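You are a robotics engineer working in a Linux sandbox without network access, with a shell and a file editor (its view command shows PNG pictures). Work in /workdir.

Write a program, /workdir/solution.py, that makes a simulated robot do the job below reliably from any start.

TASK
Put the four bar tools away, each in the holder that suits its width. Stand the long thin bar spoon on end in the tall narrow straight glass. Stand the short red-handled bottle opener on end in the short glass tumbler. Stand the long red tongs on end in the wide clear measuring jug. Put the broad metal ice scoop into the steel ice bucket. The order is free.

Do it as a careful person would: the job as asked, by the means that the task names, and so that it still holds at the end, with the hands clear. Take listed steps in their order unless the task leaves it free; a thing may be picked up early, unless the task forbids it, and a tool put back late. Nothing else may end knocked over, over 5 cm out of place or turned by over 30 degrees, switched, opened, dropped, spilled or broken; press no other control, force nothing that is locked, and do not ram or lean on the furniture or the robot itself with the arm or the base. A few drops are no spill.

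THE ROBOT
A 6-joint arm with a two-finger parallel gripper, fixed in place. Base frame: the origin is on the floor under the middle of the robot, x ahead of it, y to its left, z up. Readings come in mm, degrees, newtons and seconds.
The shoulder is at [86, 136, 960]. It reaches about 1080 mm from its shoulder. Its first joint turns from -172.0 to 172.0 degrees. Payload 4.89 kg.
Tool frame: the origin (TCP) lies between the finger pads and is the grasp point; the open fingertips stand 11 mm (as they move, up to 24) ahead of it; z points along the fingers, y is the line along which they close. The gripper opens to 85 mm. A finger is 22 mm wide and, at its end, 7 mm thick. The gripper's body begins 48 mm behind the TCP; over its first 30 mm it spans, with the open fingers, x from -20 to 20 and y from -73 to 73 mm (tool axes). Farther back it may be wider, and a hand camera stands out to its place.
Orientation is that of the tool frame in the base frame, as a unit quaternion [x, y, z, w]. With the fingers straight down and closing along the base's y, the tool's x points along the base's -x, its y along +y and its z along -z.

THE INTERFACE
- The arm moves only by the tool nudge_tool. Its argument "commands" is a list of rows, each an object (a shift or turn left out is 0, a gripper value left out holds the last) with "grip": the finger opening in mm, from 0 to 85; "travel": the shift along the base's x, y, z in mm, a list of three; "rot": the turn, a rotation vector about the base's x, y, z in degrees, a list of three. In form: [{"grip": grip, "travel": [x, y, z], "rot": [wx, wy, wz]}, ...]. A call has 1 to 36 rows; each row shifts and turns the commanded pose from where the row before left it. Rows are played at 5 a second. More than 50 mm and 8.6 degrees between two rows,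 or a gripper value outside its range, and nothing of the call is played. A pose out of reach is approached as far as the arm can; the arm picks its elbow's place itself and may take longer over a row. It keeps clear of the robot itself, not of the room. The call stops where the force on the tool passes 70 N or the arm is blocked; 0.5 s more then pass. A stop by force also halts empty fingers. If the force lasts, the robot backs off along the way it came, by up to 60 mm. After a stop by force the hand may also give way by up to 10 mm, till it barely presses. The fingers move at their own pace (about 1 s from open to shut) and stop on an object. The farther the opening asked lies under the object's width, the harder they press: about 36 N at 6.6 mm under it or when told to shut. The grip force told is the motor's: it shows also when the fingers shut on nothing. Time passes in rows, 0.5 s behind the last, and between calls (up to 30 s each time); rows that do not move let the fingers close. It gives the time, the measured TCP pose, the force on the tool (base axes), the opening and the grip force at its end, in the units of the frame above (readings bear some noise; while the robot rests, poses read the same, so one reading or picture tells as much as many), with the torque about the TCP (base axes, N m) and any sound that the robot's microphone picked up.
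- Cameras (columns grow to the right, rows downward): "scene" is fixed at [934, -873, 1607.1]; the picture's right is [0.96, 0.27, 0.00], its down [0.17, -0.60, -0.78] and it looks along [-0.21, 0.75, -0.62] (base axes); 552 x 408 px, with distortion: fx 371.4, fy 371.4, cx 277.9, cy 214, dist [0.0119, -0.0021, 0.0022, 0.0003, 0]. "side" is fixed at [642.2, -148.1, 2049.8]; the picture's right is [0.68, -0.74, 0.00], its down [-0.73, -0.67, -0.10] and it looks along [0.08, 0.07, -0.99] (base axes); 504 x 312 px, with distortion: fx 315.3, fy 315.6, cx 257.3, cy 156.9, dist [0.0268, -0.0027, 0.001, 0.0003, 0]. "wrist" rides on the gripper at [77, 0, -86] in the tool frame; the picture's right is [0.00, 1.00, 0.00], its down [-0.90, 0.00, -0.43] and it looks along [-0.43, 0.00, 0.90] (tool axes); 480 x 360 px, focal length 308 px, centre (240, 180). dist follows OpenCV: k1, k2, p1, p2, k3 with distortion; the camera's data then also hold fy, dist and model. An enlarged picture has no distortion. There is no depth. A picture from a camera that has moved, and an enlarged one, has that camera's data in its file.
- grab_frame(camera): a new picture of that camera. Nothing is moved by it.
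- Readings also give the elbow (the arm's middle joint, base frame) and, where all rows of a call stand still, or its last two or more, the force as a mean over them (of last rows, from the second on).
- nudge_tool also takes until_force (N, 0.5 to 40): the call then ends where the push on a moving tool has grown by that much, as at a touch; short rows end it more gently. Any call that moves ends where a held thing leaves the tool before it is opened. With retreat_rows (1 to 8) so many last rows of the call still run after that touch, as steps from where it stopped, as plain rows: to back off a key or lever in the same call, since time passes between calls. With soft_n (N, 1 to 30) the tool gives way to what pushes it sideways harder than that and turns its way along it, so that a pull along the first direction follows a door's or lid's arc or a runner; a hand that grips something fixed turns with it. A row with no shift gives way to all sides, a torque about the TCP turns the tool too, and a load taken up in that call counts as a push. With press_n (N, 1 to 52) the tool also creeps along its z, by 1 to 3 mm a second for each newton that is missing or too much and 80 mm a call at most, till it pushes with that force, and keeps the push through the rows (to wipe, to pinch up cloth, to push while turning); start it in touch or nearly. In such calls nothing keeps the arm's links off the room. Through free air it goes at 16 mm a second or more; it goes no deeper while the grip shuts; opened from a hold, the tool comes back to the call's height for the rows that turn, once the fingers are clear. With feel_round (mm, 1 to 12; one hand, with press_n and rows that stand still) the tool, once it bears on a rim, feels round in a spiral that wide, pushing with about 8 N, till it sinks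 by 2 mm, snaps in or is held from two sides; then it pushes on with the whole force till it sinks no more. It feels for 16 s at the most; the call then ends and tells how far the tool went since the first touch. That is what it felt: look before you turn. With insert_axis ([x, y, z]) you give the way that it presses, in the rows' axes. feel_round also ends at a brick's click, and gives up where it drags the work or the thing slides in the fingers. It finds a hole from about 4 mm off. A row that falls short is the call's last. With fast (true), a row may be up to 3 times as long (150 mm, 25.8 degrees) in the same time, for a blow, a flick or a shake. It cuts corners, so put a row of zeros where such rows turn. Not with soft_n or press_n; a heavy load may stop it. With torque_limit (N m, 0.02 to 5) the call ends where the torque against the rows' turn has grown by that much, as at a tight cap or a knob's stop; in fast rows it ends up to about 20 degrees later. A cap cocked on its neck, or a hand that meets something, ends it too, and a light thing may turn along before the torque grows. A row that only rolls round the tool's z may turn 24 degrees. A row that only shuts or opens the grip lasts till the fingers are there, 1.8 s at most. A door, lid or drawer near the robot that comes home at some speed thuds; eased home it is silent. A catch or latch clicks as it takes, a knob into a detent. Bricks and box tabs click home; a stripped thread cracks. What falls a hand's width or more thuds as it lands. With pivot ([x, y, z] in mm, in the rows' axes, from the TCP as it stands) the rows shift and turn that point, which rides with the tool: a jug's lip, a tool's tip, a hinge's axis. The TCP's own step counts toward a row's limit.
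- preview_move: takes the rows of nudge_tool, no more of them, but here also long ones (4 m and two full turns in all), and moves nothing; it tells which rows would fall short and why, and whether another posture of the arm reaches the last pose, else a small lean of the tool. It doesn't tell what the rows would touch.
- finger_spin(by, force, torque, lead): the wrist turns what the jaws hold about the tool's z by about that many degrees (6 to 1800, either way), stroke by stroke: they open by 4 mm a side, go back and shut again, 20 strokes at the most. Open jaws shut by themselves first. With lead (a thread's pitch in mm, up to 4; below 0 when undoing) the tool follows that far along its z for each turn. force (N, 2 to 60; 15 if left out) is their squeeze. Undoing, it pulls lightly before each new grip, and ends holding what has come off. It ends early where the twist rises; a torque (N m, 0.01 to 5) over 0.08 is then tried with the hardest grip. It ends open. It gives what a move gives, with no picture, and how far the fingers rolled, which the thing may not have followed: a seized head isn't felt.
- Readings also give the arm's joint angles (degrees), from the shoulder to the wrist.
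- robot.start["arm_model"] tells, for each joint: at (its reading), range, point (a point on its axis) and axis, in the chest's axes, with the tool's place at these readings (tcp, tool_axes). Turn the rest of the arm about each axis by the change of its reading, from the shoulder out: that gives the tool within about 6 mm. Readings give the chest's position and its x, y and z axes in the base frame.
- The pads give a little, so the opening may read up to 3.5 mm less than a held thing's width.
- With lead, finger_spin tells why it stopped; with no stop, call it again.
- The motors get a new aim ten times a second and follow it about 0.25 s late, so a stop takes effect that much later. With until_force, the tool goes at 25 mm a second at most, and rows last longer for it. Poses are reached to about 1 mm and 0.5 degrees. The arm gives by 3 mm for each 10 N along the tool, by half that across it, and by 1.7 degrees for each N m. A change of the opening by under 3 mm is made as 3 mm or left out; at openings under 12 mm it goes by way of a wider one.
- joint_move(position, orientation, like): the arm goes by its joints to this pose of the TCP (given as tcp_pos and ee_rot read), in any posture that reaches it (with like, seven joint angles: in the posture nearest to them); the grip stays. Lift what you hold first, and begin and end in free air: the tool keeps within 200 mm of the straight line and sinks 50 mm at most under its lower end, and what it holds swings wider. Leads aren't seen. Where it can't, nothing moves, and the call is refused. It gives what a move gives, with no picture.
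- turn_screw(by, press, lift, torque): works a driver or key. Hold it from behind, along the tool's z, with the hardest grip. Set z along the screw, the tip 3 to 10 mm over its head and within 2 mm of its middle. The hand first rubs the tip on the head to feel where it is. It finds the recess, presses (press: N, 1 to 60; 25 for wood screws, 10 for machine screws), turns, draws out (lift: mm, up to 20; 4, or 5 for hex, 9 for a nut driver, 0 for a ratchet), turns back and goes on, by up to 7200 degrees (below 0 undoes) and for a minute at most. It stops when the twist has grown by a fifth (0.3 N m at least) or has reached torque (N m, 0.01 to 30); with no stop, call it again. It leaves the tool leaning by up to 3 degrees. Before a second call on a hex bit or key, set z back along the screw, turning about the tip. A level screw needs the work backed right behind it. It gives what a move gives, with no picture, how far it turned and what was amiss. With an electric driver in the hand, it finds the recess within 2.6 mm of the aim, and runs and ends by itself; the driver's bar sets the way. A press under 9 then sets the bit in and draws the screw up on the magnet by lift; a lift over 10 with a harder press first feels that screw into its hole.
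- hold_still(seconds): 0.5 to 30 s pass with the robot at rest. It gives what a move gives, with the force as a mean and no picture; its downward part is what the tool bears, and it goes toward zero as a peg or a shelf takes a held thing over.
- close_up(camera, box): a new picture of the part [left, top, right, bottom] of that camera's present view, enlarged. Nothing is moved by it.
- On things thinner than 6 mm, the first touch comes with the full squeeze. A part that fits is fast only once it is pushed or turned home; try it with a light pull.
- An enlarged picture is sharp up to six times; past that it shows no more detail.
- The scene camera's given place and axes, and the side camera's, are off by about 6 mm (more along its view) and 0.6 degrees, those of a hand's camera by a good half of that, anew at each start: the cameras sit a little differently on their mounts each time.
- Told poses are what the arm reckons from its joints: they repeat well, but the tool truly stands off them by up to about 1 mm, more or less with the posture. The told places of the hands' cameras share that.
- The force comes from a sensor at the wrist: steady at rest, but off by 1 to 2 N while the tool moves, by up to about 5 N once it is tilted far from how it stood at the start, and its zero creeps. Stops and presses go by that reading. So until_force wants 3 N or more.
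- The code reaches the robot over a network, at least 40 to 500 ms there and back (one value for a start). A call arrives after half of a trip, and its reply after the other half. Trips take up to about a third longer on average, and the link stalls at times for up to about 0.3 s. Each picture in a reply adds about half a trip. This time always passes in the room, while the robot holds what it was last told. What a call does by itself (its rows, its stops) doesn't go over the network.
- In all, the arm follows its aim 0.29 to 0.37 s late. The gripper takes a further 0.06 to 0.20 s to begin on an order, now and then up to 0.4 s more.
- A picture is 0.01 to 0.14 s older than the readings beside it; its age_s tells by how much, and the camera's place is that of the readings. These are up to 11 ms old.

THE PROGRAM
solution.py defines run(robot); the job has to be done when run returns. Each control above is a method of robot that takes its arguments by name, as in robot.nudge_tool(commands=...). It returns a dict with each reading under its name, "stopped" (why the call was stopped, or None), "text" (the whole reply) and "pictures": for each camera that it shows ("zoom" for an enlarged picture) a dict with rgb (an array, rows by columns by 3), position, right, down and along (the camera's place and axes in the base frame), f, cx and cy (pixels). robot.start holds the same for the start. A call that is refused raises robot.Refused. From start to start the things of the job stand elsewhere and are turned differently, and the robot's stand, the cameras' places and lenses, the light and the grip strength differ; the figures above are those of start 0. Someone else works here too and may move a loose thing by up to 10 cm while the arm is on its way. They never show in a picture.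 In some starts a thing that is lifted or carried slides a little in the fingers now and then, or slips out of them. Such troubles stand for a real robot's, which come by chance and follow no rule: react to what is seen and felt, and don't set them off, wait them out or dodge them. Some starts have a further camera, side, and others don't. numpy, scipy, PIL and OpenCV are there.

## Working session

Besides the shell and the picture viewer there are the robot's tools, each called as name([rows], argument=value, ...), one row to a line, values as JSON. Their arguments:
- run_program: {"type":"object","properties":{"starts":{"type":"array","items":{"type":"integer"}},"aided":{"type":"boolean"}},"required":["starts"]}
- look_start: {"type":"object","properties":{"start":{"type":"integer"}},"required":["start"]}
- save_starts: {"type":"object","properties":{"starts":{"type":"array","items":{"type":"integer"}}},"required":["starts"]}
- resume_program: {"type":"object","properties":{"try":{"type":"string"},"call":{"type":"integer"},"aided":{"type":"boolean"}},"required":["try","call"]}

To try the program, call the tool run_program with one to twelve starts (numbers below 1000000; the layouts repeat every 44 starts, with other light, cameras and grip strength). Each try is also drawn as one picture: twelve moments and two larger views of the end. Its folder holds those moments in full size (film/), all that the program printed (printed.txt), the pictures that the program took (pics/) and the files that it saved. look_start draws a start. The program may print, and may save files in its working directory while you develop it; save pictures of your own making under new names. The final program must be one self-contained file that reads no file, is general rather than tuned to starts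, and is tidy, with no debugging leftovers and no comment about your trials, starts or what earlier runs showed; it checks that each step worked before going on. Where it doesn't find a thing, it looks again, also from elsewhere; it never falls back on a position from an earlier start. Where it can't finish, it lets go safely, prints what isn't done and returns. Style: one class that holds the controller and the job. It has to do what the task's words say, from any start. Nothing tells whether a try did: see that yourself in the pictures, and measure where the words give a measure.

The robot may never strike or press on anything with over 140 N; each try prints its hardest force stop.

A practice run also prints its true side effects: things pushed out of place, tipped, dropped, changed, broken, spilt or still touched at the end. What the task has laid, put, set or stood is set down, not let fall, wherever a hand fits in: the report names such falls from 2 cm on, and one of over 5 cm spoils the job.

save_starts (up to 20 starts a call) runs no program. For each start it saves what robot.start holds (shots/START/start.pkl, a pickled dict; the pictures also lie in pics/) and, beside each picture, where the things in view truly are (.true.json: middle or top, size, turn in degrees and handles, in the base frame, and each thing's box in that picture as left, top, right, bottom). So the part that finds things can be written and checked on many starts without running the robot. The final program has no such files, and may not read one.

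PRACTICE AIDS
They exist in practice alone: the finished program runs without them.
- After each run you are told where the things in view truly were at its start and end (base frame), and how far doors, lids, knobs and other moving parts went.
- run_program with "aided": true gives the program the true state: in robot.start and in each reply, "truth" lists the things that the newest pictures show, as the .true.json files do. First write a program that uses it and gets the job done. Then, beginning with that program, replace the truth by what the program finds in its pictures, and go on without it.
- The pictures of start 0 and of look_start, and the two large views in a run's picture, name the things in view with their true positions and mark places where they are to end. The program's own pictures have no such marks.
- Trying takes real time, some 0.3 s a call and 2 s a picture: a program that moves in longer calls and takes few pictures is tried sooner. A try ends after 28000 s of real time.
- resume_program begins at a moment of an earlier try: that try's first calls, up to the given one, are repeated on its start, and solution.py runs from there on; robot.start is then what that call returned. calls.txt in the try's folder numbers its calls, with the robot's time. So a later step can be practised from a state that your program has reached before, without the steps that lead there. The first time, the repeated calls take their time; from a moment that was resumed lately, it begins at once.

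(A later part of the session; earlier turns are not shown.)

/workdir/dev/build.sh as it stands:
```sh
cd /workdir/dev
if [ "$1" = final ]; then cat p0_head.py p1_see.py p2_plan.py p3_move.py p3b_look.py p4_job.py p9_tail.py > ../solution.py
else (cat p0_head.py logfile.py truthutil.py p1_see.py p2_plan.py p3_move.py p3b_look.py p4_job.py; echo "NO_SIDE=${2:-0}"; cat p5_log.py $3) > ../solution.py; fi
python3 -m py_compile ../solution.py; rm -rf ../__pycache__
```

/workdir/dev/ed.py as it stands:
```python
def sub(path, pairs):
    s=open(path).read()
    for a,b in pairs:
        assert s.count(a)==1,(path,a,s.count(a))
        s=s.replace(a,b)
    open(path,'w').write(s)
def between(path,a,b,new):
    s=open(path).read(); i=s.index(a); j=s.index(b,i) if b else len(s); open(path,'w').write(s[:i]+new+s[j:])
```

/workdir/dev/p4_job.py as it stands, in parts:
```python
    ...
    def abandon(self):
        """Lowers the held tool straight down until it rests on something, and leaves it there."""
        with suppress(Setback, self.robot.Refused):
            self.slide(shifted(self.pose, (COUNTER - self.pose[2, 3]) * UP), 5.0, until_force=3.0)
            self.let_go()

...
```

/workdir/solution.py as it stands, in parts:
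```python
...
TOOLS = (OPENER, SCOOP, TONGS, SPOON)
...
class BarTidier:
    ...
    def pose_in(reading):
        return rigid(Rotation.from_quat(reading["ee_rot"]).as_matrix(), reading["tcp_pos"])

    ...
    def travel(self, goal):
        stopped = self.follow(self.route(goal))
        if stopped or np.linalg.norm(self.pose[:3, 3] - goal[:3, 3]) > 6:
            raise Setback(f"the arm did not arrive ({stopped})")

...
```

```bash
cd /workdir; sed -n 520,930p solution.py
```

```text
        others[:, 3] = place[3]
    far = settle(thing, views, others[np.cos(others[:, 3] - place[3]) > 0])
    return far if far[1] > max(near[1], 0.12) + 0.08 else near


def find_tumbled(tool, views, low, high):
    """Fits a tool that may lie rolled over, or propped on something, between two corners of the counter."""
    def sunk(tries):
        lower_end = tries[:, 2] - COUNTER - np.abs(np.sin(tries[:, 4])) * tool.length / 2
        return 0.02 * (np.maximum(1 - lower_end, 0) + np.maximum(lower_end - 42, 0))

    places = np.concatenate([likely_lies(tool, views, low, high, lift) for lift in (0, 15, 30)])
    pitch, roll = combinations((-0.24, -0.16, -0.08, 0, 0.08, 0.16, 0.24), np.radians(np.arange(0, 360, 30)))
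    places = (places[:, None] + np.c_[np.zeros((len(roll), 4)), pitch, roll]).reshape(-1, 6)
    steps = (1, 1, 1.5, 1.5 / tool.length, 2 / tool.length, 0.04)
    return fit(OUTLINES[tool], views, lambda tries: posed(tool, tries), places, steps, 24, sunk)


def find_leaning(tool, views, foot):
    """Fits a tool that leans in its holder, which stands at that point."""
    holder = tool.holder

    def leaning(numbers):
        toward, roll, back, aside, lean, rise = np.moveaxis(numbers, -1, 0)
        inner = 0.85 * holder.radius
        tip = np.stack([-back.clip(-inner, inner), aside.clip(-inner, inner), holder.floor + rise.clip(-5, 30)], -1)
        return rigid(turn(2, toward), foot) @ rigid(turn(1, lean.clip(0, 0.9) - np.pi / 2) @ turn(0, roll), tip)

    toward, roll, back = combinations(np.radians(np.arange(0, 360, 5)), np.radians(np.arange(0, 360, 20)),
                                      holder.radius * np.linspace(-0.4, 0.8, 7))
    lean = np.arctan((back + holder.radius - 6) / (holder.height - holder.floor))
    starts = np.c_[toward, roll, back, 0 * back, lean, 0 * back + 3]
    outline = {SPOON: UPRIGHT_SPOON, SCOOP: SCOOP_BACK}.get(tool, OUTLINES[tool])
    return fit(outline, views, leaning, starts, (0.015, 0.04, 1, 1, 1 / tool.length, 1), 20)


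def find_spoon_outside(views, foot):
    """Fits the spoon as it stands on the counter and leans against the outside of its glass."""
    def leaning(numbers):
        toward, back, aside, rise = np.moveaxis(numbers, -1, 0)
        axis = np.stack([back.clip(2, 60), aside.clip(-20, 20), GLASS.height + 0 * back], -1)
        tip = (-GLASS.girth - 3, 0, GLASS.height) - axis + rise.clip(-4, 4)[..., None] * UP
        lean = np.arctan2(np.hypot(axis[..., 0], axis[..., 1]), GLASS.height)
        rotation = turn(2, np.arctan2(axis[..., 1], axis[..., 0])) @ turn(1, lean - np.pi / 2)
        return rigid(turn(2, toward), foot) @ rigid(rotation, tip)

    starts = combinations(np.radians(np.arange(0, 360, 6)), np.arange(4, 60, 6), (-12, -6, 0, 6, 12), 0)
    return fit(UPRIGHT_SPOON, views, leaning, np.transpose(starts), (0.03, 0.7, 0.7, 1), 20)


def find_held(tool, views, hand, in_hand):
    """Fits a tool in the fingers of a hand at that pose: about as it was, unless it has clearly slid or swung."""
    axis = in_hand[:3, 0]
    pivot = in_hand[:3, 3] - axis * (axis @ in_hand[:3, 3])

    def slid(numbers):
        swing, along, across, roll = np.moveaxis(numbers, -1, 0)
        shift = along[..., None] * axis + across.clip(-15, 15)[..., None] * np.cross(axis, (0, 1, 0))
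        return hand @ rigid(turn(1, swing), pivot + shift) @ shifted(in_hand, -pivot) @ rigid(turn(0, roll), 0 * UP)

    def doubt(numbers):
        change = np.abs(numbers)
        return tool.steady * (0.08 * np.tanh(change @ (2, 0.02, 0.04, 1)) + change @ (0.12, 0.002, 0, 0))

    outline = {SPOON: UPRIGHT_SPOON, SCOOP: HELD_SCOOP}.get(tool, OUTLINES[tool])
    if tool is TONGS and abs(in_hand[1, 1]) > 0.7:
        outline = SHUT_TONGS
    starts = np.transpose(combinations(np.radians(np.arange(-75, 76, 1.5)), (-6, 0, 6), (-5, 0, 5), 0))
    steps = (1 / tool.length, 1, 1, 0.03 * (tool is SCOOP))
    far = fit(outline, views, slid, starts, steps, doubt=doubt)
    near = fit(outline, views, slid, np.zeros((1, 4)), steps,
               doubt=lambda tries: doubt(tries) + 0.02 * (apart(tool, slid(tries), hand @ in_hand) / 6) ** 2)
    return far if far[1] > near[1] + 0.01 + 0.03 * tool.steady else near


def turned_to_handle(views, jug):
    """The jug's pose with its x axis towards the handle."""
    poses = jug @ rigid(turn(2, np.radians(np.arange(0, 360, 3))), np.zeros(3))
    return poses[match(JUG_HANDLE, views, poses, 2.5).argmax()]


def fit_camera(views, where, error, moving):
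    """Corrects the views of one camera, whose pose is off by about that many mm, so that they fit the things.

    A camera that moves sees each thing from several places; only its views' agreement counts then.
    """
    sights = {thing: [view for view in views if view.shows(OUTLINES[thing], pose[None], 4.0)[1].mean() > 0.5]
              for thing, pose in where.items()}
    spread = np.repeat([error, np.radians(error / 10)], 3)

    def correction(numbers):
        return rigid(Rotation.from_rotvec(numbers[..., 3:]).as_matrix(), numbers[..., :3])

    def rate(tries, blur):
        total = -0.01 * ((tries / spread) ** 2).sum(1)
        undo = np.linalg.inv(correction(tries))
        for thing, seen_in in sights.items():
            poses = [view.pose @ undo @ np.linalg.inv(view.told) @ where[thing] for view in seen_in]
            if moving and poses:
                centre = middle(thing, where[thing])
                shifts = [middle(thing, pose) - centre for pose in poses]
                rays = [view.pose[:3, 3] - centre for view in seen_in]
                drift = np.mean([shift - np.outer(shift[:, 2] / ray[2], ray) for shift, ray in zip(shifts, rays)], 0)
                poses = [shifted(pose, -drift) for pose in poses]
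            total = total + sum(view.shows(OUTLINES[thing], pose, blur)[0].mean(1)
                                for view, pose in zip(seen_in, poses))
        return total

    now = np.linalg.inv(views[0].told) @ views[0].pose
    best = np.tile(np.r_[now[:3, 3], Rotation.from_matrix(now[:3, :3]).as_rotvec()], (1 if moving else 5, 1))
    best, _ = climb(lambda tries: rate(tries, 4.0), best, spread * (1 if moving else 1.5), 12, 40)
    best, _ = climb(lambda tries: rate(tries, 1.6), best[:1], spread / 2, 25, 60)
    for view in views:
        view.pose = view.told @ correction(best[0])
    return correction(best[0])


class Setback(Exception):
    """A step did not work out; the job looks again and retries."""


class BarTidier:
    """The controller and the job."""

    def __init__(self, robot):
        self.robot = robot
        self.reading = robot.start
        self.where = {}         # the pose of each holder and of each lying tool, as last seen
        self.left_at = {}       # for a tool that has been held, where it last left the fingers
        self.stood = set()      # the tools that left the fingers in or over their holders
        self.attempts = dict.fromkeys(TOOLS, 0)
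        self.held = None        # the tool between the fingers
        self.grip = None        # the grip that it is held by
        self.in_hand = None     # its pose in the TCP's frame
        self.taken_from = None  # the pose in which it lay
        self.taken_at = None    # the pose of the TCP when it was taken
        self.opening = 85.0
        self.corrections = {}   # for each camera, from its told pose to its true one
        self.random = np.random.default_rng(0)
        self.read_arm_model(robot.start)

    # ---------------------------------------------------------------- the arm

    def read_arm_model(self, start):
        model = start["arm_model"]
        points = np.array(model["point"]) + start["chest position"]
        across = np.array(model["axis"][1])
        flat = points - np.outer(points @ across, across)
        tcp = np.array(model["tcp"]) + start["chest position"]
        self.base = points[0]
        self.upper_arm = np.linalg.norm(flat[3] - flat[1])
        self.forearm = np.linalg.norm(flat[4] - flat[3])
        self.wrist_link = np.linalg.norm((points[6] - points[5]) @ np.array(model["axis"][5]))
        self.hand_length = (tcp - points[5]) @ np.array(model["axis"][6])
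        self.offsets = (points - self.base) @ across
        self.limits = np.radians(np.delete(model["range"], 2, 0))

    @staticmethod
    def pose_in(reading):
        return rigid(Rotation.from_quat(reading["ee_rot"]).as_matrix(), reading["tcp_pos"])

    @property
    def pose(self):
        return self.pose_in(self.reading)

    def joints(self, pose):
        """Joint angles for TCP poses, and their margin to the joints' ends (below zero when out of reach)."""
        wrist = pose[..., :3, 3] - self.hand_length * pose[..., :3, 2] - self.base
        span = np.maximum(np.hypot(wrist[..., 0], wrist[..., 1]), self.offsets[5] + 1)
        pan = np.arctan2(wrist[..., 1], wrist[..., 0]) - np.arcsin(self.offsets[5] / span)
        m = turn(2, -pan) @ pose[..., :3, :3] @ FINGERS_DOWN
        pitch = np.arctan2(m[..., 0, 2], m[..., 2, 2])
        swing = np.arcsin(np.clip(m[..., 1, 2], -1, 1))
        roll = -np.arctan2(m[..., 1, 0], m[..., 1, 1])
        out = np.sqrt(span ** 2 - self.offsets[5] ** 2) - self.wrist_link * np.cos(pitch)
        high = wrist[..., 2] + self.wrist_link * np.sin(pitch)
        a, b = self.upper_arm, self.forearm
        elbow = np.arccos(np.clip((out ** 2 + high ** 2 - a * a - b * b) / (2 * a * b), -1, 1))
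        lift = np.arctan2(out, high) - np.arctan2(b * np.sin(elbow), a + b * np.cos(elbow))
        q = np.stack([pan, lift, elbow, lift + elbow - pitch, swing + np.pi / 2, roll], -1)
        low = np.maximum(self.limits[:, 0], np.radians([-100, -60, 12, -60, 20, -172]))
        top = np.minimum(self.limits[:, 1], np.radians([100, 100, 150, 245, 160, 172]))
        return q, np.minimum(q - low, top - q).min(-1)

    def arm_spheres(self, q):
        """Spheres that enclose the wrist (2), the forearm (6) and the upper arm (5)."""
        def point(out, side, high):
            return np.stack(np.broadcast_arrays(out, side, high), -1)
        lift, bend = q[..., 1], q[..., 1] + q[..., 2]
        elbow = self.upper_arm * point(np.sin(lift), 0.0, np.cos(lift))
        wrist = elbow + self.forearm * point(np.sin(bend), 0.0, np.cos(bend))
        parts = [(wrist + [0, self.offsets[5], 0], 68), (wrist + [0, self.offsets[5] / 2, 0], 58)]
        parts += [(wrist + s * (elbow - wrist) + [0, self.offsets[3], 0], 62 if s else 76)
                  for s in np.linspace(0, 1, 6)]
        parts += [(s * elbow + [0, self.offsets[1], 0], 62) for s in np.linspace(0, 1, 5)]
        centres = carried(rigid(turn(2, q[..., 0]), self.base), np.stack([p for p, _ in parts], -2))
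        radii = np.broadcast_to(np.array([[r] for _, r in parts], float), centres.shape[:-1] + (1,))
        return np.concatenate([centres, radii], -1)

    # ---------------------------------------------------------------- clearance

    def holder_gap(self, spheres, holder):
        """Least distance from spheres to a holder's wall, bail, handle and spout, and to a tool standing in it."""
        where = self.where[holder]
        out = np.linalg.norm(spheres[..., :2] - where[:2, 3], axis=-1)
        above = spheres[..., 2] - COUNTER - holder.height
        radius = holder.radius + holder.taper * np.minimum(above, 0) / holder.height
        wall = np.hypot(out - radius, np.maximum(above, 0)) - holder.wall
        gap = np.minimum(wall, np.hypot(out - np.clip(out, holder.radius, holder.girth), np.maximum(above + 14, 0)))
        for tool in TOOLS:
            if tool.holder is holder and tool not in self.where and tool is not self.held:
                top = holder.floor + tool.length - holder.height
                cone = holder.radius + holder.overhang * np.clip(above / top, 0, 1)
                gap = np.minimum(gap, np.maximum(out - cone, above - top))
        gap = (gap - spheres[..., 3]).min(-1)
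        if holder is JUG:
            gap = np.minimum(gap, sphere_gap(spheres, placed_spheres(where, JUG_HANDLE_AND_SPOUT)))
        return gap

    def things_gap(self, spheres, but=()):
        """Least distance from spheres to the holders and the lying tools."""
        gaps = [np.full(spheres.shape[:-2], 500.0)]
        for thing, where in self.where.items():
            if thing not in but:
                gaps.append(self.holder_gap(spheres, thing) if thing in HOLDERS
                            else sphere_gap(spheres, placed_spheres(where, tool_spheres(thing, True))) + 6)
        return np.min(gaps, 0)

    def back_line(self):
        """The bar's bottles and pumps stand right behind the holders: x of the backmost holder's axis."""
        return max([850.0] + [self.where[holder][0, 3] for holder in HOLDERS if holder in self.where])

    def clearance(self, pose, opening, load=None, working_on=None):
        """Room around the arm, the hand and its load (tool, pose in the TCP's frame); negative when out of reach.

        For the tool that is being worked on, the fingers may touch it and the counter, and it may enter its holder.
        """
        q, margin = self.joints(pose)
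        arm, hand = self.arm_spheres(q), placed_spheres(pose, hand_spheres(opening))
        robot = np.concatenate([hand, arm[..., :8, :]], -2)
        cargo = placed_spheres(pose @ load[1], tool_spheres(load[0])) if load else hand[..., :0, :]
        moving = np.concatenate([robot, cargo], -2)
        aloft = robot[..., 4:, :] if working_on else moving
        gaps = [(aloft[..., 2] - aloft[..., 3]).min(-1) - COUNTER,
                (arm[..., :8, 2] - arm[..., :8, 3]).min(-1) - COUNTER - 10,
                sphere_gap(np.concatenate([hand, cargo], -2), arm[..., 3:, :]),
                self.back_line() + 60 - (moving[..., 0] + moving[..., 3]).max(-1),
                self.things_gap(robot, [working_on])]
        if working_on:
            gaps += [self.things_gap(cargo, [working_on, working_on.holder])] if load else []
        elif load:
            lever = np.linalg.norm(cargo[..., :2] - pose[..., None, :2, 3], axis=-1, keepdims=True)
            gaps.append(self.things_gap(np.concatenate([cargo, cargo - SAG * lever * np.r_[UP, 0]], -2)))
        return np.minimum(np.min(gaps, 0), np.where(margin > 0, np.inf, 500 * margin - 10))

    def strain(self, poses, room, opening):
        """A cost for TCP poses that grows with little room, joints near their ends and a hand near the bottles."""
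        hand = placed_spheres(poses, hand_spheres(opening))
        beyond = (hand[..., 0] + hand[..., 3]).max(-1) - self.back_line() + 30
        cost = 200 / np.clip(room, 1, 35) + 2 / np.clip(self.joints(poses)[1], 0.02, 0.3) + np.maximum(beyond, 0) / 2
        return np.where(room > 1, cost, np.inf)

    # ---------------------------------------------------------------- planning

    def whim(self, tool, count):
        """Random costs for so many choices; after several attempts at a tool they give the other choices a chance."""
        return self.random.uniform(0, 6 * max(self.attempts[tool] - 2, 0), count)

    @staticmethod
    def grasps(tool, grip):
        """Ways to take a tool: TCP poses in its frame with the fingertips on the counter, and a cost for each."""
        leans = np.unique(np.linspace(-grip.lean, grip.lean, 7))
        place, slant, lean, flip = combinations(grip.places, grip.slants, leans, (0, np.pi))
        cost = grip.cost + 0.15 * np.abs(place - place[0]) + 0.2 * np.abs(slant - slant[0]) + np.abs(lean)
        slant, lean = np.radians(slant), np.radians(lean)
        rotation = turn(0, lean) @ turn(1, slant) @ FINGERS_DOWN @ turn(2, flip)
        height = fingertip_depth(rotation, np.mean(grip.held)) - tool.axis
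        return rigid(rotation, np.c_[place + 0.7 * height * np.tan(slant), -height * np.tan(lean), height]), cost

    @staticmethod
    def approach(grasp, distance):
        """The pose from which a grasp is entered: backed off upward and along the fingers, but to neither side."""
        up = UP - grasp[..., :3, 1] * grasp[..., 2:3, 1]
        return shifted(grasp, distance * (0.75 * up - 0.3 * grasp[..., :3, 2]))

    @staticmethod
    def withdrawn(pose, tool, in_hand, distance):
        """The pose to which the hand draws back from a tool that it has stood: sideways off it, and upward."""
        away = in_hand[2, 0] * in_hand[:3, 0] - UP
        way = pose[..., :3, :3] @ away / np.linalg.norm(away) + tool.rise * UP
        return shifted(pose, distance * way / np.hypot(1, tool.rise))

    def stands(self, tool):
        """Poses of a tool that hovers over its holder and that leans in it, and a cost for each pair."""
        holder = tool.holder
        share, toward, roll = combinations((0.5, 1.0, 1.6), np.radians(np.arange(0, 360, 30)),
                                           np.radians(np.arange(0, 360, 15)))
        lean = np.radians(holder.lean)
        rotation = turn(2, toward) @ turn(1, share * lean - np.pi / 2) @ turn(0, roll)
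        set_back = (holder.height - holder.floor) * np.maximum(np.tan(share * lean) - np.tan(lean), 0)
        foot = self.where[holder][:3, 3]
        tip = foot + holder.floor * UP - set_back[:, None] * np.c_[np.cos(toward), np.sin(toward), 0 * toward]
        cost = 5 * np.abs(np.sin(roll)) + 2 * (1 + np.cos(toward)) + 6 * np.abs(share - 1)
        return rigid(rotation, foot + (holder.height + HOVER) * UP), rigid(rotation, tip), cost

    def side_on(self, poses):
        """For TCP poses, how squarely the scene camera sees the plane in which a held tool can swing, from 0 to 1."""
        sight = poses[:, :3, 3] - self.robot.start["pictures"]["scene"]["position"]
        return np.abs((poses[:, :3, 1] * sight).sum(-1)) / np.linalg.norm(sight, axis=-1)

    def joint_way(self, poses, other):
        """By how much the joints turn in all between TCP poses and another one."""
        return np.abs(self.joints(poses)[0] - self.joints(other)[0]).sum(1)

    def plan_stand(self, tool, grip, in_hand, like=None):
        """The best TCP poses for hovering and for letting go with the tool held like this, and their cost."""
        hovers, finals, cost = self.stands(tool)
        hovers, finals = hovers @ np.linalg.inv(in_hand), finals @ np.linalg.inv(in_hand)
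        keep = np.minimum(self.joints(hovers)[1], self.joints(finals)[1]) > 0
        if not keep.any():
            return None, None, np.inf
        hovers, finals, cost = hovers[keep], finals[keep], cost[keep]
        going_in = hovers, (hovers + finals) / 2, shifted(finals, -3 * UP)
        going_off = [self.withdrawn(finals, tool, in_hand, share * RETREAT) for share in (0.25, 0.6, 1)]
        room = np.min([self.clearance(poses, grip.opening, (tool, in_hand), tool) for poses in going_in]
                      + [self.clearance(poses, grip.opening, None, tool) for poses in going_off], 0)
        cost = cost + np.maximum(self.strain(hovers, room, grip.opening), self.strain(finals, room, grip.opening))
        cost = cost + 3 * hovers[:, 2, 2] + 3 + 25 * np.maximum(0.4 - self.side_on(hovers), 0)
        if like is None:
            best = np.argmin(cost + 3 * self.whim(tool, len(cost)))
        else:
            best = np.argmin(cost + 20 * np.linalg.norm(hovers[:, :3, :3] - like[:3, :3], axis=(1, 2)))
        return hovers[best], finals[best], cost[best]

    def plan_halt(self, hover):
        """A TCP pose short of this one, where a swing of the held tool is well seen and does not reach the bottles."""
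        load = self.held, self.in_hand
        short = max((hover @ self.in_hand)[0, 3] + 140 - self.back_line(), 0)
        share, aside, up, yaw = combinations((1.0, 0.7, 0.4, 0.0), (0, -60, 60), (0, 50, 100),
                                             np.radians((0, -25, 25, -50, 50)))
        poses = rigid(turn(2, yaw) @ hover[:3, :3], hover[:3, 3] + np.c_[-share * short, aside, up])
        cost = self.strain(poses, self.clearance(poses, self.opening, load), self.opening)
        cost += 80 * np.maximum(0.55 - self.side_on(poses), 0) + 4 * self.joint_way(poses, hover)
        return poses[np.argmin(cost + (np.abs(aside) + up) / 10 - share * short / 4)]

    def grasp_strain(self, tool, grip, hands):
        """The strain of going into these TCP poses on the counter, and of rising from them."""
        way = [self.approach(hands, distance) for distance in (0, 40, APPROACH)] + [shifted(hands, LIFT * UP)]
        return self.strain(hands, self.clearance(np.array(way), grip.opening, None, tool).min(0), grip.opening)

    def plan_grasp(self, tool, where):
        """The best grip and TCP pose for taking a tool that lies there, and the cost of that and of standing it."""
        best = None, None, np.inf
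        for grip in tool.grips:
            grasps, cost = self.grasps(tool, grip)
            hands = levelled(tool, where) @ grasps
            sunk = COUNTER + fingertip_depth(hands, np.mean(grip.held)) - hands[:, 2, 3]
            hands = shifted(hands, np.outer(np.maximum(sunk, 0), UP))
            cost = cost + self.whim(tool, len(cost)) + self.grasp_strain(tool, grip, hands)
            for k in np.argsort(cost)[:48]:
                if cost[k] + 18 < best[2]:
                    total = cost[k] + min(self.plan_stand(tool, grip, np.linalg.inv(hands[k]) @ where)[2], 100)
                    if total < best[2]:
                        best = grip, hands[k], total
        return best

    def plan_parking(self):
        """A TCP pose that lays the held tool on a free spot among the things, and the cost of going on from there."""
        tool, usual = self.held, self.held.grips[0]
        spots = np.array([middle(thing, where)[:2] for thing, where in [*self.where.items(), (tool, self.taken_from)]])
        x, y = (self.random.dirichlet(np.r_[np.full(len(spots) - 1, 0.25), 1.5], 600) @ spots).T
        flat = posed(tool, resting(tool, x, y, self.random.uniform(-np.pi, np.pi, len(x))))
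        wheres = flat @ np.linalg.inv(levelled(tool, self.taken_from)) @ self.taken_from
        hands = wheres @ np.linalg.inv(self.in_hand)
        room = self.things_gap(placed_spheres(wheres, tool_spheres(tool, True)))
        cost = np.where(room > 20, self.grasp_strain(tool, self.grip, hands) + 300 / np.clip(room, 20, 60), np.inf)
        onward = np.min([self.grasp_strain(tool, usual, flat @ grasp) for grasp in self.grasps(tool, usual)[0][:2]], 0)
        best = np.argsort(cost + np.minimum(onward, 100))[:4]
        onward = [self.plan_grasp(tool, wheres[k])[2] if np.isfinite(cost[k]) else np.inf for k in best]
        k = best[np.argmin(cost[best] + np.minimum(onward, 500))]
        return (hands[k] if np.isfinite(cost[k]) else None), min(onward)

    def plan_upright_grasp(self, tool, grip, lift):
        """The best TCP pose for taking a tool that stands, and the pose from which it is entered."""
        roll, slant, flip = combinations(np.radians(np.arange(0, 360, 15)), np.radians((0, 15, 30)), (0, np.pi))
        rotation = turn(0, roll) @ turn(1, slant) @ FINGERS_DOWN @ turn(2, flip)
        hands = self.where[tool] @ rigid(rotation, (grip.places[0], 0, 0))
        way = np.array([shifted(hands, -APPROACH * hands[:, :3, 2]), hands, shifted(hands, lift * UP)])
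        cost = self.strain(hands, self.clearance(way, grip.opening, None, tool).min(0), grip.opening)
        if np.isinf(cost.min()):
            raise Setback(f"there is no room to take the {tool.name}")
        return way[1::-1, np.argmin(cost + 10 * slant + self.whim(tool, len(cost)))]

    def plan_look(self, holder, earlier=()):
        """A TCP pose from which the hand camera looks into a holder, from another side than the earlier views.

        It looks steeply where the holder's wall hides what is in it.
        """
        mount = np.linalg.inv(self.pose_in(self.robot.start)) @ View(self.robot.start["pictures"]["wrist"]).told
        side, tilt, roll, distance = combinations(np.radians(np.arange(0, 360, 30)), np.radians((3, 12, 22, 35)),
                                                  np.radians(np.arange(0, 360, 30)), (320, 400))
        rotation = turn(2, side) @ turn(1, tilt) @ turn(2, roll) @ FINGERS_DOWN
        target = self.where[holder][:3, 3] + 0.7 * holder.height * UP
        poses = rigid(rotation, target - distance[:, None] * rotation[:, :, 2]) @ np.linalg.inv(mount)
        cost = self.strain(poses, self.clearance(poses, self.opening) - 15, self.opening) + distance / 20
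        cost += (90 if holder is BUCKET else -30) * tilt + self.random.uniform(0, 8, len(poses))
        cost += 5 * self.joint_way(poses, self.pose)
        for view in earlier:
            cost += 200 * np.maximum(rotation[:, :, 2] @ view.pose[:3, 2] - 0.75, 0)
        if np.isinf(cost.min()):
            raise Setback(f"there is no room to look into the {holder.name}")
```

```bash
cd /workdir; sed -n 930,1364p solution.py
```

```text
            raise Setback(f"there is no room to look into the {holder.name}")
        return poses[cost.argmin()]

    def next_tool(self, tools):
        """The tool to put away next: the first one, unless another order is clearly easier."""
        def cost(tool):
            return min(self.plan_grasp(tool, self.where[tool])[2], 500)

        totals = []
        for tool in tools:
            own, lying = cost(tool), self.where.pop(tool)
            others = sum(cost(other) for other in tools if other is not tool)
            totals.append(own * (2 if own == 500 else 1) + others + 6 * len(totals))
            self.where[tool] = lying
        return tools[np.argmin(totals)]

    def coordinates(self, pose):
        """A pose as position, tilt vector and heading; straight lines in these keep the last joint in its range."""
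        z = pose[:3, 2]
        tilt = np.array([z[1], -z[0], 0.0]) / np.sinc(np.arccos(np.clip(-z[2], -1, 1)) / np.pi)
        level = Rotation.from_rotvec(-tilt).as_matrix() @ pose[:3, :3] @ FINGERS_DOWN
        q = self.joints(pose)[0]
        heading = q[0] - q[5] + wrapped(np.arctan2(level[1, 0], level[0, 0]) - q[0] + q[5])
        return np.r_[pose[:3, 3], tilt[:2], heading]

    @staticmethod
    def poses_at(c):
        tilts = np.concatenate([c[..., 3:5], 0 * c[..., 5:]], -1).reshape(-1, 3)
        tilt = Rotation.from_rotvec(tilts).as_matrix().reshape(c.shape[:-1] + (3, 3))
        return rigid(tilt @ turn(2, c[..., 5]) @ FINGERS_DOWN, c[..., :3])

    def drop_risk(self, poses):
        """How badly a fall of the held tool would end at these TCP poses: high up, near an edge or over a holder."""
        centre = middle(self.held, poses @ self.in_hand)
        spots = np.array([where[:2, 3] for where in self.where.values()])
        outside = np.maximum(520 - centre[..., 0], 0) + np.maximum(centre[..., 1] - spots[:, 1].max() + 60, 0)
        level = 1 - np.abs((poses @ self.in_hand)[..., 2, 0])
        body = carried(poses @ self.in_hand, tool_spheres(self.held)[::2, :3])[..., :2]
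        over = sum(np.clip(holder.girth + 70 - np.linalg.norm(body - where[:2, 3], axis=-1).min(-1), 0, 70)
                   for holder, where in self.where.items() if holder in HOLDERS and holder is not self.held.holder)
        return (centre[..., 2] - COUNTER) / 200 * (1 + 2 * level) + outside / 50 + over / 20

    def route(self, goal):
        """Poses along a clear way to the goal, a row apart; the way is a curve bent by a random search."""
        start, end = self.coordinates(self.pose), self.coordinates(goal)
        load = (self.held, self.in_hand) if self.held else None
        ends = self.clearance(np.array([self.pose, goal]), self.opening, load) - 3

        def curves(bends, count):
            s = np.linspace(0, 1, count)[:, None]
            weights = np.c_[4 * s * (1 - s) ** 3, 6 * s ** 2 * (1 - s) ** 2, 4 * s ** 3 * (1 - s)]
            c = start + s * (end - start) + weights @ bends
            d = np.diff(c, axis=-2, prepend=c[..., :1, :])
            return c, np.maximum(np.linalg.norm(d[..., :3], axis=-1) / 40, np.linalg.norm(d[..., 3:], axis=-1) / 0.125)

        def rate(bends, count):
            c, steps = curves(bends, count)
            done, poses = np.cumsum(steps, -1), self.poses_at(c)
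            wanted = np.minimum(ends[0] + 8 * done, ends[1] + 8 * (done[..., -1:] - done))
            room = self.clearance(poses, self.opening, load)
            whirl = np.abs(np.diff(self.joints(poses)[0], axis=-2)).max(-1) / (steps[..., 1:] + 0.01)
            fault = np.maximum(np.minimum(wanted, 12) - room, 0).mean(-1) + np.maximum(whirl.max(-1) - 0.3, 0)
            cost = done[..., -1] + 2 * np.maximum(np.minimum(wanted, 45) - room, 0).max(-1).clip(0, 60)
            risk = (self.drop_risk(poses) * steps).sum(-1) if load else 0
            return cost + risk + 100 * fault + 50 * (fault > 0), fault

        size = min(curves(np.zeros((3, 6)), 2)[1].sum() / 10, 1.0)
        for rise in (100, 250, 400):
            mean = np.tile([-0.2 * rise, 0, rise, 0, 0, 0], (3, 1)) * size
            spread = np.tile([rise, rise, rise, 0.4, 0.4, 0.3 * abs(end - start)[5] + 0.1], (3, 1)) * size
            best = np.array([0 * mean, mean])
            for _ in range(6):
                bends = np.concatenate([best, mean + spread * self.random.normal(size=(50, 3, 6))])
                best = bends[np.argsort(rate(bends, 30)[0])[:8]]
                mean, spread = best.mean(0), 0.4 * spread + 0.6 * best.std(0)
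            cost, fault = rate(best, 100)
            if fault[cost.argmin()] < 0.03:
                c, steps = curves(best[cost.argmin()], 200)
                done = np.cumsum(steps)
                pace = np.ones(int(done[-1]) + 3)
                pace[[0, 1, -2, -1]] = 0.35, 0.7, 0.7, 0.35
                marks = np.cumsum(pace) / pace.sum() * done[-1]
                return self.poses_at(np.stack([np.interp(marks, done, column) for column in c.T], 1))
        raise Setback("no clear way for the arm")

    # ---------------------------------------------------------------- moving

    def nudge(self, rows, **options):
        """Plays rows; returns why they stopped early, or None. A tool that leaves the fingers is a setback."""
        self.reading = self.robot.nudge_tool(commands=rows, **options)
        if self.held and self.reading["grip_width"] < self.grip.held[0]:
            raise Setback(f"the {self.part_with().name} slipped out of the fingers")
        return self.reading["stopped"]

    def part_with(self):
        """Notes that the held tool leaves the fingers here, and returns it."""
        tool, self.held = self.held, None
        pose = self.pose @ self.in_hand
        self.left_at[tool] = middle(tool, pose)[:2]
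        if self.tip_in_holder(tool, pose):
            self.stood.add(tool)
        return tool

    def tip_in_holder(self, tool, pose):
        """Whether a tool at that pose has its tip in or over its holder."""
        return np.linalg.norm(pose[:2, 3] - self.where[tool.holder][:2, 3]) < tool.holder.radius

    def follow(self, poses, **options):
        """Goes through poses that lie a row apart; returns why the arm stopped early, or None."""
        for first in range(0, len(poses), 36):
            way = np.concatenate([[self.pose], poses[first:first + 36]])
            turns = Rotation.from_matrix(way[1:, :3, :3] @ np.swapaxes(way[:-1, :3, :3], 1, 2))
            rows = [{"travel": shift.tolist(), "rot": rot.tolist()}
                    for shift, rot in zip(np.diff(way[:, :3, 3], axis=0), turns.as_rotvec(degrees=True))]
            stopped = self.nudge(rows, **options)
            if stopped:
                return stopped
        return None

    def slide(self, goal, step=25.0, **options):
        """Goes straight to a nearby pose."""
        start, end = self.coordinates(self.pose), self.coordinates(goal)
        count = int(max(np.linalg.norm((end - start)[:3]) / step, np.linalg.norm((end - start)[3:]) / 0.1)) + 1
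        return self.follow(self.poses_at(np.linspace(start, end, count + 1)[1:]), **options)

    def travel(self, goal):
        stopped = self.follow(self.route(goal))
        if stopped or np.linalg.norm(self.pose[:3, 3] - goal[:3, 3]) > 6:
            raise Setback(f"the arm did not arrive ({stopped})")

    def set_opening(self, opening):
        self.nudge([{"grip": float(opening)}, {}, {}])
        self.opening = opening

    # ---------------------------------------------------------------- looking

    def look(self, camera, around=None):
        """A new view, enlarged to show these spheres if any are given. What the robot itself hides is left out."""
        correction = self.corrections.get(camera, np.eye(4))
        if around is None:
            picture = self.robot.grab_frame(camera=camera)["pictures"][camera]
        else:
            box = View(self.robot.start["pictures"][camera], correction).box(around)
            picture = self.robot.close_up(camera=camera, box=box)["pictures"]["zoom"]
        hand = placed_spheres(self.pose, hand_spheres(self.reading["grip_width"]))
        own = hand[:12] if camera == "wrist" else np.r_[hand, self.arm_spheres(self.joints(self.pose)[0])]
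        return View(picture, correction).without(own)

    def fixed_cameras(self):
        return [camera for camera in ("scene", "side") if camera in self.robot.start["pictures"]]

    def without_tools(self, views, but=None):
        """The views without the tools that are known to lie there."""
        spheres = [placed_spheres(where, tool_spheres(thing, True)) for thing, where in self.where.items()
                   if thing in TOOLS and thing is not but]
        return [view.without(np.concatenate(spheres)) for view in views] if spheres else views

    def without_rim(self, views, holder):
        return [view.without(placed_spheres(self.where[holder], rim_spheres(holder)), 400) for view in views]

    def sweep(self):
        """Views of the whole counter by camera; the hand camera's are from somewhat other places each time."""
        self.set_opening(85.0)
        views = {"wrist": []}
        stray = self.random.uniform(-6, 6)
        x, y = combinations((350, 1080), (-750, 520))
        for reach, height, tilt, bearings in SURVEY:
            for bearing in np.radians(np.add(bearings, stray)):
                self.travel(rigid(turn(2, bearing) @ turn(1, -np.radians(tilt)) @ FINGERS_DOWN,
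                                  np.r_[self.base[:2], height] + turn(2, bearing) @ (reach, 0, 0)))
                views["wrist"].append(self.look("wrist"))
                for camera in self.fixed_cameras():
                    if camera not in views:
                        views[camera] = [self.look(camera, np.c_[x, y, 0 * x + COUNTER + 50, 0 * x + 50])]
        return views

    def calibrate(self, views):
        """Finds how each camera truly sits, from the things on the counter."""
        hand_views = views["wrist"]
        found = {thing: find(thing, hand_views, *AREA) for thing in HOLDERS + TOOLS}
        where = {thing: pose for thing, (pose, seen) in found.items() if seen > thing.sure}
        if len(where) < 4:
            raise Setback("too few things are seen on the counter")
        for _ in range(2):
            self.corrections["wrist"] = fit_camera(hand_views, where, 3.0, True)
            where = {thing: settle(thing, hand_views, place_of(thing, pose))[0] for thing, pose in where.items()}
        for camera in self.fixed_cameras():
            self.corrections[camera] = fit_camera(views[camera], where, 6.0, False)

    def find_holder(self, holder, views):
        pose, seen = find_again(holder, views, self.where[holder], 6) if holder in self.where else (None, 0)
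        if seen < holder.sure:
            pose, seen = find(holder, views, *AREA)
        if seen > holder.sure:
            self.where[holder] = turned_to_handle(views, pose) if holder is JUG else pose

    def is_spoon_inside(self):
        """Whether the spoon is seen in its glass, from three sides. If it leans against the outside, notes where."""
        self.set_opening(85.0)
        views = []
        for _ in range(3):
            self.travel(self.plan_look(GLASS, views))
            views.append(self.look("wrist"))
        views, foot = self.without_rim(views, GLASS), self.where[GLASS][:3, 3]
        inside = find_leaning(SPOON, views, foot)[1]
        pose, outside = find_spoon_outside(views, foot)
        if outside > max(inside, SPOON.sure_stood):
            self.where[SPOON] = pose
        return inside > SPOON.sure_stood and SPOON not in self.where

    def is_standing(self, tool, views):
        """Whether the tool is seen in its holder: in these views if the holder is clear, or else in a closer look."""
        def seen_in(some):
            foot = self.where[tool.holder][:3, 3]
            return find_leaning(tool, self.without_rim(some, tool.holder), foot)[1] > tool.sure_stood

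        if tool.holder not in self.where:
            return False
        if tool is SPOON:
            return self.is_spoon_inside()
        if tool.holder is not BUCKET and seen_in(views):
            return True
        self.travel(self.plan_look(tool.holder))
        return seen_in([self.look("wrist")])

    def find_lying(self, tool, views):
        """A tool's pose on the counter and its match. Near where it left the fingers, it may have tumbled."""
        views = self.without_tools(views)
        low, high = AREA[0], (self.back_line() + 20, AREA[1][1])
        flat = find(tool, views, low, high)
        if tool in self.left_at:
            low, high = self.left_at[tool] - 280, np.minimum(self.left_at[tool] + 280, high)
        elif flat[1] > tool.sure:
            return flat
        pose, seen = find_tumbled(tool, views, low, high)
        return (pose, seen - 0.03) if seen > flat[1] + 0.06 else flat

    def find_tool(self, tool, views):
        """Notes where a tool lies, if it does; True if it is seen in its holder instead."""
        expected = tool in self.stood
        if expected and self.is_standing(tool, views):
            return True
        pose, seen = self.find_lying(tool, views)
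        if seen < tool.sure + 0.08 * expected:
            return not expected and self.is_standing(tool, views)
        if tool.holder in self.where and self.tip_in_holder(tool, pose):
            return True
        self.where[tool] = pose
        return False

    def survey(self):
        """Looks over the whole counter and notes where things are; returns the tools that stand in their holders."""
        views = self.sweep()
        if not self.corrections:
            self.calibrate(views)
        for holder in HOLDERS:
            self.find_holder(holder, views["wrist"])
        self.where = {holder: self.where[holder] for holder in HOLDERS if holder in self.where}
        return [tool for tool in (TONGS, SCOOP, OPENER, SPOON) if self.find_tool(tool, views["wrist"])]

    def confirm(self, tool, error):
        """Looks from close by at a tool that is known to about that many mm; it is a setback if it is not there."""
        was = self.where[tool]
        views = [self.look("wrist"), self.look("scene", np.r_[middle(tool, was), tool.length / 2 + 110][None])]
        self.where[tool], seen = find_again(tool, self.without_tools(views, tool), was, error)
        if seen < 0.08 or apart(tool, was, self.where[tool]) > error + 10:
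            raise Setback(f"the {tool.name} is not where it was seen")

    def watch_held_tool(self):
        """Notes whether the held tool's holder has been moved; returns the tool's pose in the TCP's frame, as seen."""
        tool, holder = self.held, self.held.holder
        body = placed_spheres(self.pose @ self.in_hand, tool_spheres(tool)) + (0, 0, 0, 30)
        around = np.r_[body, [np.r_[middle(holder, self.where[holder]), holder.radius + 125]]]
        views = [self.look(camera, around) for camera in self.fixed_cameras()]
        pose, seen = find_again(holder, views, self.where[holder], 6)
        if seen > holder.sure and apart(holder, pose, self.where[holder]) > 10:
            self.where[holder] = turned_to_handle(views, pose) if holder is JUG else pose
        if tool is not SPOON:
            views.append(self.look("wrist"))
        pose, seen = find_held(tool, self.without_rim(views, holder), self.pose, self.in_hand)
        return np.linalg.inv(self.pose) @ pose if seen > 0.13 else self.in_hand

    # ---------------------------------------------------------------- the job

    def land(self, tool, grip, grasp):
        """Lowers the open fingers round a tool until they feel the counter, then gives them room to close."""
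        growth = fingertip_depth(grasp, np.mean(grip.held)) - fingertip_depth(grasp, grip.opening)
        touch = shifted(grasp, -growth * UP)
        if not self.slide(self.approach(touch, 10), 5.0, until_force=5.0):
            self.slide(shifted(touch, -8 * UP), 1.0, until_force=4.0)
        if self.pose[2, 3] - touch[2, 3] > 3:
            raise Setback(f"the fingers met something over the {tool.name}")
        if tool is not SPOON:
            self.slide(shifted(self.pose, (growth + (0 if grip.lean else 3)) * UP))

    def take(self, tool, grip, lift):
        """Shuts the fingers on a tool and lifts it that far."""
        self.set_opening(0.0)
        self.opening = self.reading["grip_width"]
        if not grip.held[0] <= self.opening <= grip.held[1]:
            self.set_opening(grip.opening)
            raise Setback(f"the fingers missed the {tool.name}")
        self.held, self.grip, self.taken_from, self.taken_at = tool, grip, self.where.pop(tool), self.pose
        self.in_hand = gripped(np.linalg.inv(self.pose) @ self.taken_from)
        self.slide(shifted(self.pose, lift * UP), 10.0)

    def pick(self, tool):
        """Takes a tool that lies on the counter."""
        planned = levelled(tool, self.where[tool])
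        grip, grasp, _ = self.plan_grasp(tool, self.where[tool])
        if grasp is None:
            raise Setback(f"there is no room to take the {tool.name}")
        self.set_opening(grip.opening)
        self.travel(self.approach(grasp, APPROACH))
        self.confirm(tool, 10)
        self.land(tool, grip, levelled(tool, self.where[tool]) @ np.linalg.inv(planned) @ grasp)
        self.confirm(tool, 5)
        self.take(tool, grip, LIFT)

    def pick_upright(self, tool):
        """Takes a tool that leans against the outside of its holder."""
        grip, lift = tool.grips[0], tool.holder.height + HOVER
        grasp, entry = self.plan_upright_grasp(tool, grip, lift)
        self.set_opening(grip.opening)
        self.travel(entry)
        if self.slide(grasp, 5.0, until_force=4.0):
            raise Setback(f"the fingers met something before the {tool.name}")
        self.take(tool, grip, lift)

    def lay_down(self, hand):
        """Lays the held tool on the counter with the TCP at about this pose."""
        self.travel(shifted(hand, LIFT * UP))
        self.slide(shifted(hand, -15 * UP), 2.0, until_force=3.0)
        spreading = fingertip_depth(hand, self.grip.opening) - fingertip_depth(hand, self.opening)
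        self.slide(shifted(self.pose, (max(spreading, 0) + 1) * UP))
        self.where[self.part_with()] = hand @ self.in_hand
        self.set_opening(self.grip.opening)
        self.slide(self.approach(self.pose, APPROACH), 10.0)

    def line_up(self):
        """Brings the held tool's tip over the middle of its holder, by sight; returns the TCP's pose for letting go."""
        hover, final, cost = self.plan_stand(self.held, self.grip, self.in_hand)
        for look, tolerance in enumerate((6, 6, 12, 16, 16)):
            if cost == np.inf:
                break
            self.travel(hover if look else self.plan_halt(hover))
            self.in_hand = self.watch_held_tool()
            hover, final, cost = self.plan_stand(self.held, self.grip, self.in_hand, hover)
            if cost < np.inf and apart(self.held, self.pose @ self.in_hand, hover @ self.in_hand) < tolerance:
                self.slide(hover, 10.0)
                return final
        raise Setback(f"the {self.held.name} cannot be lined up with the {self.held.holder.name}")

    def lower(self, final):
        """Lowers the held tool until it feels its holder's floor; True if it does, and is not seen outside."""
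        stopped = (self.slide(shifted(final, 14 * UP), 5.0, until_force=4.0)
                   or self.slide(shifted(final, -20 * UP), 1.5, until_force=3.0))
        if not stopped or self.pose[2, 3] - final[2, 3] > 20:
            return False
        return self.held.holder is BUCKET or self.tip_in_holder(self.held, self.pose @ self.watch_held_tool())

    def stand(self):
        tool = self.held
        for _ in range(3):
            final = self.line_up()
            hover = self.pose
            if self.lower(final):
                self.let_go()
                around = np.r_[middle(tool.holder, self.where[tool.holder]) + 50 * UP, tool.length / 2 + 70][None]
                if not self.is_standing(tool, [self.look("wrist"), self.look("scene", around)]):
                    raise Setback(f"the {tool.name} is not seen in the {tool.holder.name}")
                return
            self.slide(hover, 10.0)
        raise Setback(f"the {tool.name} does not go into the {tool.holder.name}")

    def let_go(self):
        """Leaves the held tool in its holder."""
        tool = self.part_with()
        self.set_opening(self.grip.opening)
        self.slide(self.withdrawn(self.pose, tool, self.in_hand, RETREAT), 10.0)

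    def put_away(self, tool):
        """Takes a tool and stands it; where the grasp at hand does not suit that, the tool is first laid afresh."""
        self.stood.discard(tool)
        for regrasps_left in (2, 1, 0):
            if self.where[tool][2, 0] > 0.7:
                self.pick_upright(tool)
            else:
                self.pick(tool)
            cost = self.plan_stand(tool, self.grip, self.in_hand)[2]
            parking, onward = self.plan_parking() if regrasps_left and cost > 45 else (None, np.inf)
            if parking is None or onward + 10 >= cost:
                return self.stand()
            self.lay_down(parking)

    def get_clear(self):
        """Lays down what is held, and takes the hand up from the counter."""
        if self.held:
            parking, _ = self.plan_parking()
            self.lay_down(self.taken_at if parking is None else parking)
        if self.pose[2, 3] < COUNTER + APPROACH:
            self.slide(self.approach(self.pose, COUNTER + APPROACH - self.pose[2, 3]), 10.0)

    def abandon(self):
        """Lowers the held tool straight down until it rests on something, and leaves it there."""
        with suppress(Setback, self.robot.Refused):
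            self.slide(shifted(self.pose, (COUNTER - self.pose[2, 3]) * UP), 5.0, until_force=3.0)
            self.let_go()

    def run(self):
        done, fruitless = [], 0
        for rounds_left in range(19, -1, -1):
            try:
                self.get_clear()
                done = self.survey()
                ready = [tool for tool in TOOLS if tool in self.where and tool.holder in self.where]
                fruitless += not ready
                if len(done) == len(TOOLS) or fruitless == 3 or not rounds_left:
                    break
                while ready:
                    tool = self.next_tool([tool for tool in ready if self.attempts[tool] < 4] or ready)
                    self.attempts[tool] += 1
                    self.put_away(tool)
                    ready.remove(tool)
            except (Setback, self.robot.Refused) as setback:
                print(f"Setback: {setback}.")
        if self.held:
            self.abandon()
        for tool in TOOLS:
            if tool not in done:
                print(f"Not done: the {tool.name} is not seen in the {tool.holder.name}.")


def run(robot):
    BarTidier(robot).run()
```

```bash
cd /workdir/dev && PYTHONPATH=. python3 - <<'EOF'
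from ed import sub
sub('p4_job.py', [("""        if self.held:
            self.abandon()
        for tool in TOOLS:
""", """        if self.held:
            self.abandon()
        with suppress(Setback, self.robot.Refused):
            self.travel(self.pose_in(self.robot.start))
        for tool in TOOLS:
""")])
EOF
sh build.sh final; diff final_v3.py ../solution.py; cp ../solution.py final_v4.py; rm -rf __pycache__; cat sum.sh; cat short.sh; ls ../runs | tail -8
```

```text
1357a1358,1359
>         with suppress(Setback, self.robot.Refused):
>             self.travel(self.pose_in(self.robot.start))
for d in "$@"; do echo "## $d: $(grep -E '^# .* survey' $d/log.txt | head -1 | cut -d'|' -f1 | cut -d' ' -f5-) ... $(grep -E '^# .* survey' $d/log.txt | tail -1 | cut -d'|' -f1 | grep -oE ':in' | wc -l) in, t=$(grep -E '^# ' $d/log.txt | tail -1 | cut -d' ' -f2)"; grep -E 'Setback|Not done' $d/log.txt | tr '\n' ' ' | cut -c1-600; echo; done | grep -v '^$'
sed -e 's/: the force on the tool changed by as much as was asked; the commanded pose now lies on the row.s line, as far along as the tool got//' -e "s/{'until_force': \(.\).0}/UF\1/" "$@"
031_start187
031_start189
031_start191
031_start194
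031_start206
031_start254
032_start186
032_start187
```

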